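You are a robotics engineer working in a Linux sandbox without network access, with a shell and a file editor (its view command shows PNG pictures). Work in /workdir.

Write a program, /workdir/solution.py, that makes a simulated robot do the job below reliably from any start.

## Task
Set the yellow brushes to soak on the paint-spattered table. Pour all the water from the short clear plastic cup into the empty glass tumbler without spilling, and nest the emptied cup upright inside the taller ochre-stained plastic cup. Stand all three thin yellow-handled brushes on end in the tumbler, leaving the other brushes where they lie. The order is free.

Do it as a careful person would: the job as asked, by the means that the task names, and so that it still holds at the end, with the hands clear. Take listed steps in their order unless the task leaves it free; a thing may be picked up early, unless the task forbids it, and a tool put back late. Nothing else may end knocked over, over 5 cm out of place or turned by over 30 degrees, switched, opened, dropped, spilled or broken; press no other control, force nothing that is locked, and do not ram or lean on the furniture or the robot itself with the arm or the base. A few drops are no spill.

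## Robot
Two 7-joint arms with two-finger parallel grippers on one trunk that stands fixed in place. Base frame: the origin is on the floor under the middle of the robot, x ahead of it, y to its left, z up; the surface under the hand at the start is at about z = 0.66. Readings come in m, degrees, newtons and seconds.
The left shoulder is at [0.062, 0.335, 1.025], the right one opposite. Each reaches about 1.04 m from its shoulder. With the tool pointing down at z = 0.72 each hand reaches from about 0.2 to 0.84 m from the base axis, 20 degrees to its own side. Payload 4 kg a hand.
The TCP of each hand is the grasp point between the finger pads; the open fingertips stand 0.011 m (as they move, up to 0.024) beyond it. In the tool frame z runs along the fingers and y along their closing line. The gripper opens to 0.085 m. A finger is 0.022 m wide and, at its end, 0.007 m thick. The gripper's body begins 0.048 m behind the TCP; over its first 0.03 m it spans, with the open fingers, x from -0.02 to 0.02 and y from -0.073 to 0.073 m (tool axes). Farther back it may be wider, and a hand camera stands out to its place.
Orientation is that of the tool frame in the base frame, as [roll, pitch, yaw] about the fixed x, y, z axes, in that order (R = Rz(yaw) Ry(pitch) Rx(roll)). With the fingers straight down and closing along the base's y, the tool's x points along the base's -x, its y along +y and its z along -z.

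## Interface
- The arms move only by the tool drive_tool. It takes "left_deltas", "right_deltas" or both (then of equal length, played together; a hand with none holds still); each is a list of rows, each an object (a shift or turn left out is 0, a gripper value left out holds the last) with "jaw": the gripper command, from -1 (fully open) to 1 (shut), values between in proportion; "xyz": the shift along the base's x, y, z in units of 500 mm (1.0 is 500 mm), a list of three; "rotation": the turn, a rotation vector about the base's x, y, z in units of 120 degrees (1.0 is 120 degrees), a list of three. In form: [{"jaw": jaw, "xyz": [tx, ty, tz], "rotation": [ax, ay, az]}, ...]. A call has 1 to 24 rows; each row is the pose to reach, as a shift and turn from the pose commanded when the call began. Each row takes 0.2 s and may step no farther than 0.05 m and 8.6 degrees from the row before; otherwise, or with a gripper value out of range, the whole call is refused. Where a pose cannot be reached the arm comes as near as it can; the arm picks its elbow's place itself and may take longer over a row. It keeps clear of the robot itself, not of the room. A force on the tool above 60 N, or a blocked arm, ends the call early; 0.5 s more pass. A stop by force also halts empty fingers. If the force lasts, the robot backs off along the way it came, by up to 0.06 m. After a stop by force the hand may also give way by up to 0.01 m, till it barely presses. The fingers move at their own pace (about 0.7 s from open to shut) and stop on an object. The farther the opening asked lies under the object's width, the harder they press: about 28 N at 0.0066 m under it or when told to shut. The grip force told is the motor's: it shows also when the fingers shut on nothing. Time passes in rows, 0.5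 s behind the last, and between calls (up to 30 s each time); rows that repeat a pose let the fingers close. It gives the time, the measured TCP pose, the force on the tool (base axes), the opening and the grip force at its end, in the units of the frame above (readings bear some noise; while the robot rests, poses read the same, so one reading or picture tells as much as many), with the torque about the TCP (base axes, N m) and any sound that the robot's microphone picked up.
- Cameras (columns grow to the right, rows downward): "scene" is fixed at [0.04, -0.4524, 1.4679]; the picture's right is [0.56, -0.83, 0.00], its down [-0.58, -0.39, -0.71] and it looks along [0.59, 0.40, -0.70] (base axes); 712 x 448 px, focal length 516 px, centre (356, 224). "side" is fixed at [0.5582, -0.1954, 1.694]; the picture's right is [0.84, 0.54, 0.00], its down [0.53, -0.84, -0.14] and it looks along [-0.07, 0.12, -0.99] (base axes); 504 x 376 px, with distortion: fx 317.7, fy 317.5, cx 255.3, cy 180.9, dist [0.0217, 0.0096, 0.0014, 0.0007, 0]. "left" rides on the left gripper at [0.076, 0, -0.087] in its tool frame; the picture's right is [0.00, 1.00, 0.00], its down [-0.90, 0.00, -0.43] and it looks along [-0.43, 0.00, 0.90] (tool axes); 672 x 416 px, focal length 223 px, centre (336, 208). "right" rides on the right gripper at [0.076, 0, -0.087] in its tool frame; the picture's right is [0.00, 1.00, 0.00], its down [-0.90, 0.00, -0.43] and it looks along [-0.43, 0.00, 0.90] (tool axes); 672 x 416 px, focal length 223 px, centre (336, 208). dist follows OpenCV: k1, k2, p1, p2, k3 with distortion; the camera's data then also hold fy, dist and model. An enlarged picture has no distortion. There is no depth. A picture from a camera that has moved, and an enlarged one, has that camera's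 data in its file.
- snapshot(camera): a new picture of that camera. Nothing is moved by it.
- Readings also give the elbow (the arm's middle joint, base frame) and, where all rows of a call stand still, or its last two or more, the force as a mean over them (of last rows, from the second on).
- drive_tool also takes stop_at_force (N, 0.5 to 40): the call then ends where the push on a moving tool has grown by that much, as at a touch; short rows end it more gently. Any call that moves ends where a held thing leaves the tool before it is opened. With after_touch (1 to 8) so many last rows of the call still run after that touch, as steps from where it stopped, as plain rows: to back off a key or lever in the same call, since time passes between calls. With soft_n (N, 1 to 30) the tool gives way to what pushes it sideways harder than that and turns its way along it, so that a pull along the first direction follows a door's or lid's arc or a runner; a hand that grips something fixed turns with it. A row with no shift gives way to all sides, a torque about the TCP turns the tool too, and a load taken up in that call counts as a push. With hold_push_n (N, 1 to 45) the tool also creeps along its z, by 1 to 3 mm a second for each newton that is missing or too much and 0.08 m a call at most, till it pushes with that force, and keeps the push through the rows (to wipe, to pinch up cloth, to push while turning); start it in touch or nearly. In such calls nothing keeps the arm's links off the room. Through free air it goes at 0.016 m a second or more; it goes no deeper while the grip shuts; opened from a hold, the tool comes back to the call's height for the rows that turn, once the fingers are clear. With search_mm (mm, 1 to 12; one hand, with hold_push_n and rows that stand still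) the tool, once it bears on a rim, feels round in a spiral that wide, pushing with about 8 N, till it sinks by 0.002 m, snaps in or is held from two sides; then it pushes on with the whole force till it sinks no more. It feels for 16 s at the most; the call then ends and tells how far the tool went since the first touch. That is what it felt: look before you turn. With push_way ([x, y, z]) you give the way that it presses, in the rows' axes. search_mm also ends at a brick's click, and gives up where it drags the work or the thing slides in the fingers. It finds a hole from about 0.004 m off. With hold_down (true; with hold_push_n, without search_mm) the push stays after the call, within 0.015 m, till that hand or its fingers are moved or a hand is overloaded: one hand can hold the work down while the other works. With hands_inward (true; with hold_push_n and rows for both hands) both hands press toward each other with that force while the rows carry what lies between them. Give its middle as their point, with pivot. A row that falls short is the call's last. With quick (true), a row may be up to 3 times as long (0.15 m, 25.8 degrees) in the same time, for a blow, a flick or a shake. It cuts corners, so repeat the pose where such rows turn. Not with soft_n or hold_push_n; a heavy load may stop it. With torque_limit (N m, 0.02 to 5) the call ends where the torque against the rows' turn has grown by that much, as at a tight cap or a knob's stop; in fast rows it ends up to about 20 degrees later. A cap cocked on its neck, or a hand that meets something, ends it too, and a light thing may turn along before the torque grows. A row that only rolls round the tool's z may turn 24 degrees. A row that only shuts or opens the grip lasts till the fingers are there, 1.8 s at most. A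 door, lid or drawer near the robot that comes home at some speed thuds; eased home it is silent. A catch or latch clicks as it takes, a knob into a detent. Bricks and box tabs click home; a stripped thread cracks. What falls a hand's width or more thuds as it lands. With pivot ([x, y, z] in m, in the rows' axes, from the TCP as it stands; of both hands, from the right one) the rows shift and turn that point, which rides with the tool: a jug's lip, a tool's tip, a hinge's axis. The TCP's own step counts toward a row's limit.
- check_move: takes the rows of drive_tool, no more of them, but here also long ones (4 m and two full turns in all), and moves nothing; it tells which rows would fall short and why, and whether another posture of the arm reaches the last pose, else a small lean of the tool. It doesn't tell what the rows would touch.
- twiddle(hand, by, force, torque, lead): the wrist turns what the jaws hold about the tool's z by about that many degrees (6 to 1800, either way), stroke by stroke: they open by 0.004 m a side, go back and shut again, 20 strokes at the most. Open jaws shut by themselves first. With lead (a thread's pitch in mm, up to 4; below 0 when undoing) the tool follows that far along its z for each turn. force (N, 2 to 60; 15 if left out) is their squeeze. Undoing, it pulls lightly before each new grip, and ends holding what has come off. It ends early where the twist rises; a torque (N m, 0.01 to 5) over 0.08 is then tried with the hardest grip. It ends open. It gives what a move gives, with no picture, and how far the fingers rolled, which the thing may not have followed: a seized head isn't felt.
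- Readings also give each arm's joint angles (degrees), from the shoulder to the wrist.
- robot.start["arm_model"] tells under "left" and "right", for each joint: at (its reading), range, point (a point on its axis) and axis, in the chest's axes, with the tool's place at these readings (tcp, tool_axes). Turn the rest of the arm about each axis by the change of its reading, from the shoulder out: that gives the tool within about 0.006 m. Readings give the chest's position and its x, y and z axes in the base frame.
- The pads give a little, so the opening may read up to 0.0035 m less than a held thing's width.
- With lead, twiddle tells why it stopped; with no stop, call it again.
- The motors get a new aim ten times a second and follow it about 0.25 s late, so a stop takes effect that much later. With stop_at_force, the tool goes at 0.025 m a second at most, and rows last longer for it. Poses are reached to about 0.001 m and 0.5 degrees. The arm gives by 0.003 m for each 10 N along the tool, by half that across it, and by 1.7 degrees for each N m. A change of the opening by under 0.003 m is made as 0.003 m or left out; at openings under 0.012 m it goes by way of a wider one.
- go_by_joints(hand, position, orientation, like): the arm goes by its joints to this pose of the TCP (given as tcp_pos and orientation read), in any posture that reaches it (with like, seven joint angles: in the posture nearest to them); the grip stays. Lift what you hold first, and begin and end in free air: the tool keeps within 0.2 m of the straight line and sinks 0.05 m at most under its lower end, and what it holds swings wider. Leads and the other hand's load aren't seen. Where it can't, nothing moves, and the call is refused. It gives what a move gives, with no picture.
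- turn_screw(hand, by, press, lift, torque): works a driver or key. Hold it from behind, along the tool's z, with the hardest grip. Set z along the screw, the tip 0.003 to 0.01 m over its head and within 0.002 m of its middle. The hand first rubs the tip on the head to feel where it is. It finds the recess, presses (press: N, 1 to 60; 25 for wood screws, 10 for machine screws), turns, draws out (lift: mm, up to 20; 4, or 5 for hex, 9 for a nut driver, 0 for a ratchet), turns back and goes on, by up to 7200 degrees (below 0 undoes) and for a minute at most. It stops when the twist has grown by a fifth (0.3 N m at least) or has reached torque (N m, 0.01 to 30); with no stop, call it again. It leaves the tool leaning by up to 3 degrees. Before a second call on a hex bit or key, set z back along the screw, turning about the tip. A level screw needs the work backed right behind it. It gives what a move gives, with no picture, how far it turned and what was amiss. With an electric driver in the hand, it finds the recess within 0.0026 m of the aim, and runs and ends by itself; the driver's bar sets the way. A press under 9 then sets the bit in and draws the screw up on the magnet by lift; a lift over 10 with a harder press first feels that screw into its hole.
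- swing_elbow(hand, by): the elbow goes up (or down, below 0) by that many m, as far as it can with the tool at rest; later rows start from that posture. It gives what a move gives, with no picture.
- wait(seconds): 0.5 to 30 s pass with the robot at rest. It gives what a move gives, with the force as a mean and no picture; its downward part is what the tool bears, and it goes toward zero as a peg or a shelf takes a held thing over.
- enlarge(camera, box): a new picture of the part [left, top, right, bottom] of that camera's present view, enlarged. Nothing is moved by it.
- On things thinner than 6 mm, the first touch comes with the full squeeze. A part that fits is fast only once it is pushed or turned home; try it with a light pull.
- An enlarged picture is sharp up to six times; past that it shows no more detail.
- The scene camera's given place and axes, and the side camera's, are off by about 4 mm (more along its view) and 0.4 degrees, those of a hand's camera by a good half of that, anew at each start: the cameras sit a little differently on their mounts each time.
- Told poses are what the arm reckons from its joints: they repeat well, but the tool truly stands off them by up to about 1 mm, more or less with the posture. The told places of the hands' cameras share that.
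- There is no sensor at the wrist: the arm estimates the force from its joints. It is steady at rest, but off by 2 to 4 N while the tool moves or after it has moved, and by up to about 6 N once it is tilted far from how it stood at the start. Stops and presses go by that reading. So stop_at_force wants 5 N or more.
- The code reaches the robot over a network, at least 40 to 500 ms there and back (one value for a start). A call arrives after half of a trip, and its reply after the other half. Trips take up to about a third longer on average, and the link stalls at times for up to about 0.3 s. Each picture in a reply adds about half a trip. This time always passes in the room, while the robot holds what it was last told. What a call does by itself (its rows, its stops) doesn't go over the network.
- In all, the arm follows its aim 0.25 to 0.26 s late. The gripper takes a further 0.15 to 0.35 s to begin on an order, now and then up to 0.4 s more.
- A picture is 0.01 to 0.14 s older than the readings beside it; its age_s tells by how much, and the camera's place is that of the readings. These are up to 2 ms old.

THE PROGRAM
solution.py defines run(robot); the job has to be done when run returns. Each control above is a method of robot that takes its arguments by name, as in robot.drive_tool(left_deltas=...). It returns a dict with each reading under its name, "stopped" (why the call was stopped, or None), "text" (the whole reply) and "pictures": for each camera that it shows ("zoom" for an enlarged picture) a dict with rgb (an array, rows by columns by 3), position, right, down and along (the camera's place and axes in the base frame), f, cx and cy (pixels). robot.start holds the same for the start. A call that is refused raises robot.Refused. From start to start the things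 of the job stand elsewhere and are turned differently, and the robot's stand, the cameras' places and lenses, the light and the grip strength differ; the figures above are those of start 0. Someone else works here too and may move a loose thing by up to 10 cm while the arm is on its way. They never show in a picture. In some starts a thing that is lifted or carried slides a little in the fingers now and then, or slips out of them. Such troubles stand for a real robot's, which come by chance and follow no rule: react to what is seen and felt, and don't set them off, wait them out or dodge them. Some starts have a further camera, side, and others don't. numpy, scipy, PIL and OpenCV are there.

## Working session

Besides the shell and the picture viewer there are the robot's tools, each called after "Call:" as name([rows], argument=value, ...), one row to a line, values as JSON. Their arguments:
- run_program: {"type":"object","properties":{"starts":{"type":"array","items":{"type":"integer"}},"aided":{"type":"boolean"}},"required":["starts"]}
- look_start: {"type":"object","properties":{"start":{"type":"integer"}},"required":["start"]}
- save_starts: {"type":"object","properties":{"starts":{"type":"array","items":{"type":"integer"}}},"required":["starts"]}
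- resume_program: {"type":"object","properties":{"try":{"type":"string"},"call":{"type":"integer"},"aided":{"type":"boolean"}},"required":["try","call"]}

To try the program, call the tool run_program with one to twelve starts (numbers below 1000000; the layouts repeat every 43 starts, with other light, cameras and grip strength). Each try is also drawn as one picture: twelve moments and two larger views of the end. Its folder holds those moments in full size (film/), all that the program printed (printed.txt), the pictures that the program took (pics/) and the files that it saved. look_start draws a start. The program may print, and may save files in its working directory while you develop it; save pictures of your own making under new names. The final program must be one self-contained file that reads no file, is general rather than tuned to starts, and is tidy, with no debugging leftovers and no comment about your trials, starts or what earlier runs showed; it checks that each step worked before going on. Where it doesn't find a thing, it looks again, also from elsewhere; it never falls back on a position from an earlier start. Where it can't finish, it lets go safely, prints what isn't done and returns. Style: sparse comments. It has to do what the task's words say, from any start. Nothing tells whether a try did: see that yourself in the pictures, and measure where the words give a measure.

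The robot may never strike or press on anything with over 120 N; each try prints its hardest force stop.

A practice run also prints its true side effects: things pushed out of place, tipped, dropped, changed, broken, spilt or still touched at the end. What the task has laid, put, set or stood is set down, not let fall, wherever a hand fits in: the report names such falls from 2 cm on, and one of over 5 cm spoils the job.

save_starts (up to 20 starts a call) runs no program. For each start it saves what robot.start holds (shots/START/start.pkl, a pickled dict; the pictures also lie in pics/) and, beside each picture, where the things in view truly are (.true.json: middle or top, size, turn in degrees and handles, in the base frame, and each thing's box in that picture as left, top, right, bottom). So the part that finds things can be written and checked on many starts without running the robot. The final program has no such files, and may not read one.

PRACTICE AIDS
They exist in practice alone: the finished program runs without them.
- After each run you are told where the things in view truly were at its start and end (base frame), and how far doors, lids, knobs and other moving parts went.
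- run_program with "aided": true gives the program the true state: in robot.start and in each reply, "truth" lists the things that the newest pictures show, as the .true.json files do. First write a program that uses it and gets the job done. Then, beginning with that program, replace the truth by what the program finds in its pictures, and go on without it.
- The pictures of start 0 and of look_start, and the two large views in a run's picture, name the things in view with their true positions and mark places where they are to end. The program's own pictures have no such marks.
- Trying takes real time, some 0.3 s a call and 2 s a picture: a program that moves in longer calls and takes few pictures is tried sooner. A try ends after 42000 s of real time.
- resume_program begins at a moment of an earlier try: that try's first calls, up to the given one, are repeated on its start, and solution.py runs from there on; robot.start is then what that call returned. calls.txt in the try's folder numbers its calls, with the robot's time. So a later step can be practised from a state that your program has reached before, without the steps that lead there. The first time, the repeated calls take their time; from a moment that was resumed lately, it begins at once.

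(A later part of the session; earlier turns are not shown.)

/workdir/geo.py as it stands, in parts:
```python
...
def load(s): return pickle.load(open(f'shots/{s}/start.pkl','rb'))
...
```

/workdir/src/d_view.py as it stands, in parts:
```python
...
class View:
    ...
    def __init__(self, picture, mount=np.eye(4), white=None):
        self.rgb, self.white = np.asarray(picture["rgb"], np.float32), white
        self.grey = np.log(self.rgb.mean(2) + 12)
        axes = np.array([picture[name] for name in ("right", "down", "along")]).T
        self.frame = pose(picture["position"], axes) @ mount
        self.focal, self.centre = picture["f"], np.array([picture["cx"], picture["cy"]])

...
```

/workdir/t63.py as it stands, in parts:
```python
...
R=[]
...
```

View /workdir/runs/046_start35/film.png

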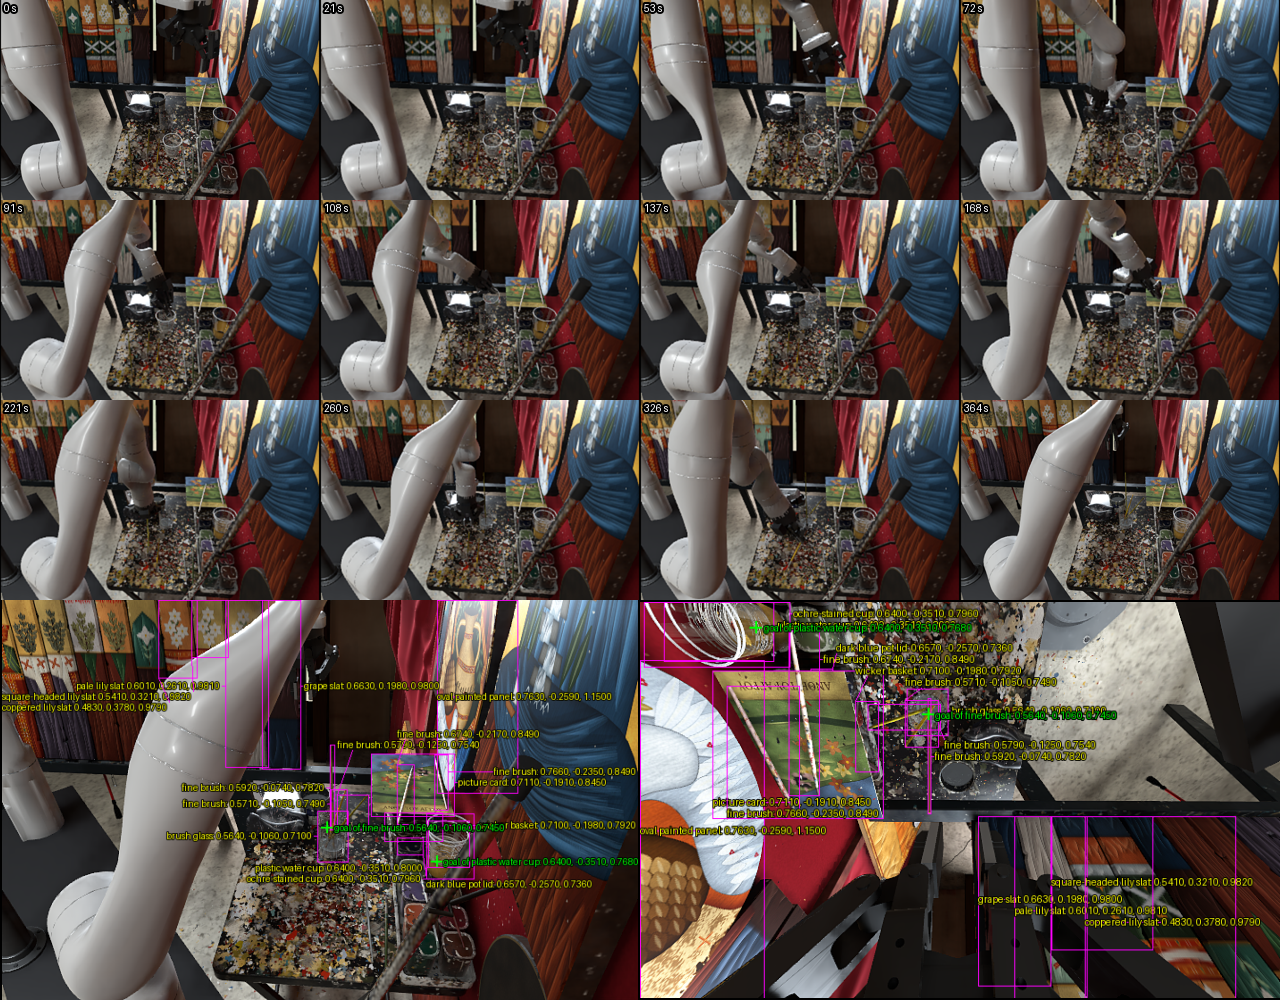

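```bash
cd /workdir && cat > t84.py <<'E'
import glob,json,numpy as np,cv2
G={33:(.501,.275),34:(.594,-.141),35:(.564,-.106),36:(.552,-.032),37:(.514,-.013),38:(.57,-.051),39:(.53,-.021),40:(.576,-.037),41:(.559,-.035),42:(.52,.27)}
O={33:(.8,.155),34:(.711,-.421),35:(.64,-.351),36:(.675,-.315),37:(.675,-.316),38:(.676,-.314),39:(.675,-.315),40:(.675,-.315),41:(.676,-.315),42:(.799,.156)}
def crop(files,p,half,size=300):
    """Rectified crop round p, put together from the pictures taken from one place."""
    out=np.zeros((size,size,3),np.uint8)
    for f in files:
        c=json.load(open(f));im=cv2.imread(f[:-5]+'.png');R=np.array([c['right'],c['down'],c['along']]);e=np.array(c['position'])
        z=p-e;z/=np.linalg.norm(z);x=np.cross(z,[0,0,1.]);x/=np.linalg.norm(x);y=np.cross(z,x)
        s=np.linspace(-half,half,size);P=p+s[None,:,None]*x+s[:,None,None]*y
        L=(P-e)@R.T;uv=(np.array([c['cx'],c['cy']])+c['f']*L[...,:2]/L[...,2:]-.5).astype(np.float32)
        ok=(uv>-.6).all(-1)&(uv<np.array(im.shape[1::-1])-.4).all(-1)&(L[...,2]>0)
        out[ok]=cv2.remap(im,uv,None,cv2.INTER_LINEAR,borderMode=cv2.BORDER_REPLICATE)[ok]
    return out
def groups(n):
    g=[]
    for f in sorted(glob.glob('runs/046_start%d/pics/*_zoom.json'%n)):
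        e=np.array(json.load(open(f))['position'])
        if g and np.abs(g[-1][0]-e).max()<0.002:g[-1][1].append(f)
        else:g.append((e,[f]))
    return g
A=[];B=[]
for n in G:
    g=groups(n)
    a=crop(g[-1][1],np.array([*G[n],0.76]),0.11);a=np.clip(255*(a/255.)**0.7,0,255).astype(np.uint8)
    o=np.array([*O[n],0.81])
    k=[i for i,(e,f) in enumerate(g) if i>12 and e[2]>1.03 and np.linalg.norm(e[:2]-o[:2])<0.22]
    b=crop(g[k[0]][1],o,0.08)
    for im in(a,b):cv2.putText(im,str(n),(5,22),0,0.8,(0,255,255),2)
    A.append(a);B.append(b)
cv2.imwrite('v/m.png',np.vstack([np.hstack(X[k:k+5]) for X in(A,B) for k in(0,5)]))
E
python t84.py
```

```text
(no output)
```

View /workdir/v/m.png

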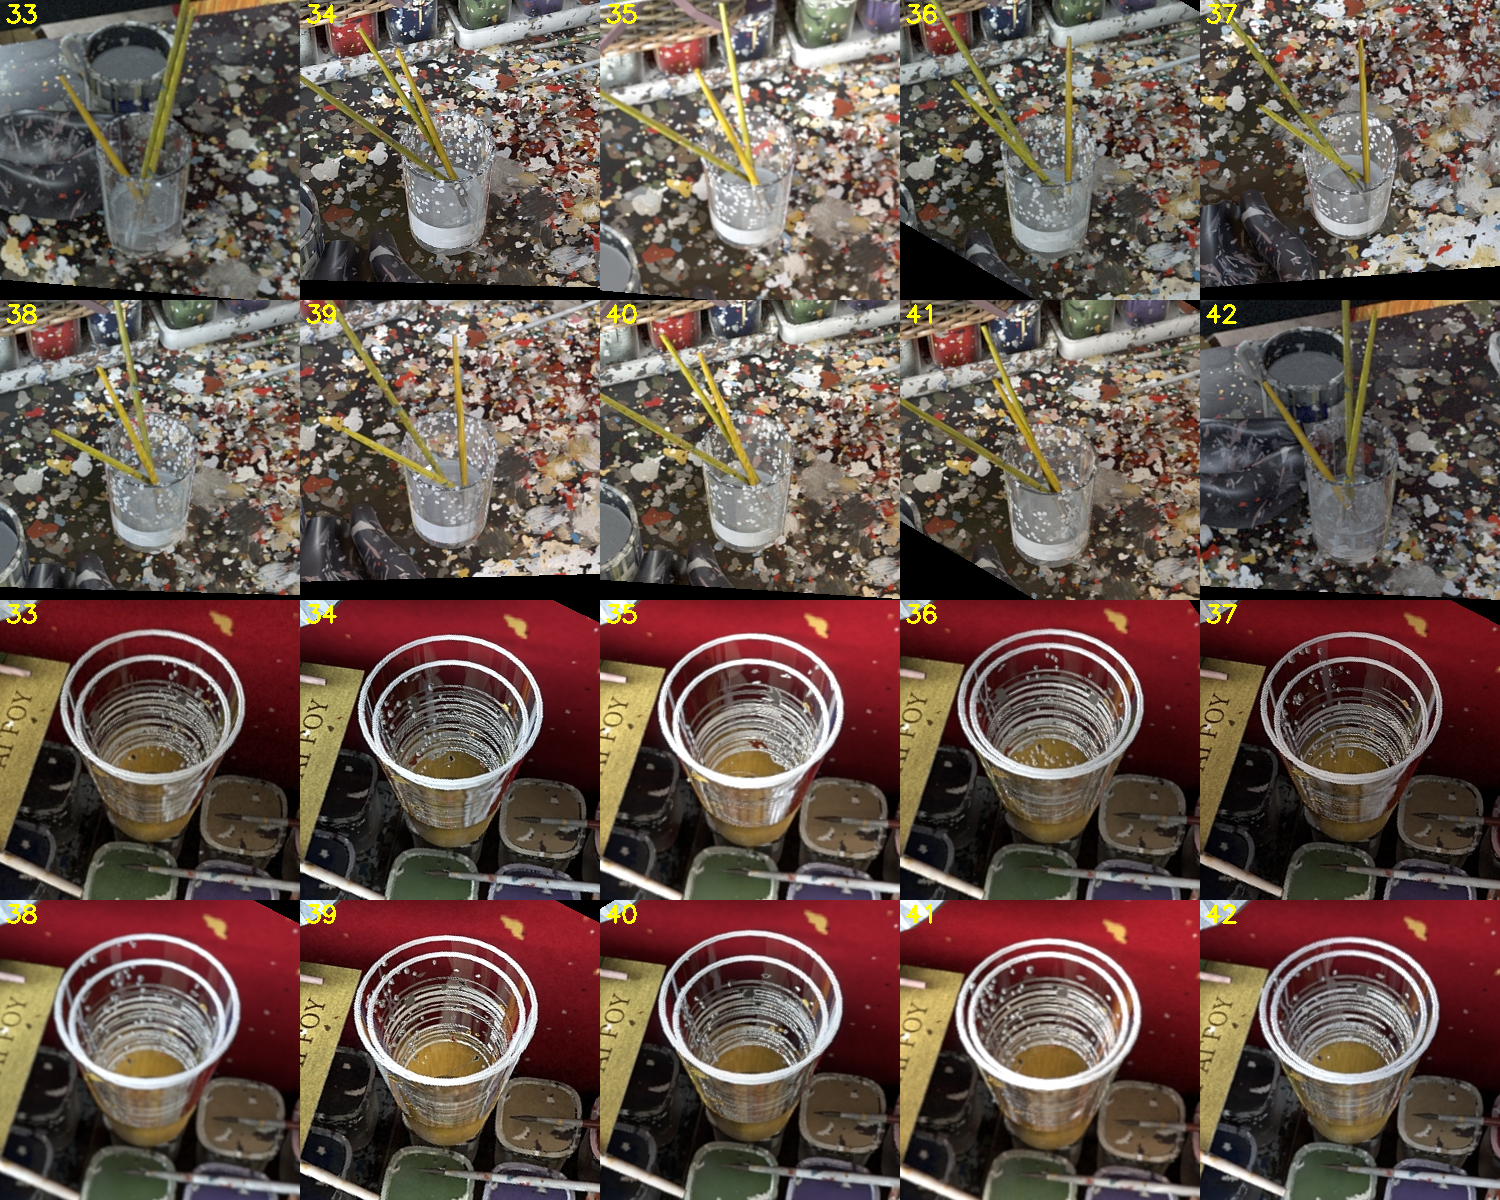

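```bash
cd /workdir && cmp solution.py runs/046_start42/solution.py && echo same; for d in runs/036_*; do echo "$d: $(grep -vE '^Done' $d/printed.txt | cut -c1-70 | tr '\n' '|' | cut -c1-260)"; done; for d in runs/*_start0; do echo "$d $(grep -c truth $d/solution.py) $(wc -l < $d/solution.py) $(tail -1 $d/printed.txt | cut -c1-60)"; done | head -8
```

```text
same
runs/036_start43: Trying again: a brush isn't where it was|
runs/036_start48: 
runs/036_start50: 
runs/036_start51: Trying again: a brush isn't where it was|
runs/036_start66: Trying again: a brush isn't where it was|
runs/036_start67: Trying again: a brush isn't where it was|Trying again: no way for the arm|Trying again: no way for the arm|Trying again: no way for the arm|Trying again: no way for the arm|Stopped: no way for the arm|Not done: standing the brushes|
runs/036_start68: Trying again: a brush isn't where it was|Trying again: a brush isn't where it was|
runs/036_start69: Trying again: a brush isn't where it was|
runs/036_start70: Trying again: a brush isn't where it was|
runs/036_start73: 
runs/036_start74: Trying again: a brush isn't where it was|
runs/036_start75: 
runs/003_start0 0 37 None [0.3992, -0.1704, 0.7793] [-179.9, 0.0, -149.2] [-15.6,
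runs/004_start0 0 40 {'stopped': None, 'text': 'right hand would fall short: row 
runs/005_start0 1 435 <run_path>.Failed: no way for the arm
runs/006_start0 1 436 back 36.5 [  1.  69. -62.  83.  90.  75.  84.] 0.0248 0.1 [1
runs/007_start0 1 491 out 61.4 [ 26.  36. -19. 115.  94.  63.  66.] 0.0201 0.1 [1.
runs/008_start0 6 656   now [(0.26, [0.027, 0.033, 0.122], 58, 0.671), (0.193, [-0
runs/020_start0 6 1352 Done: standing the brushes
```

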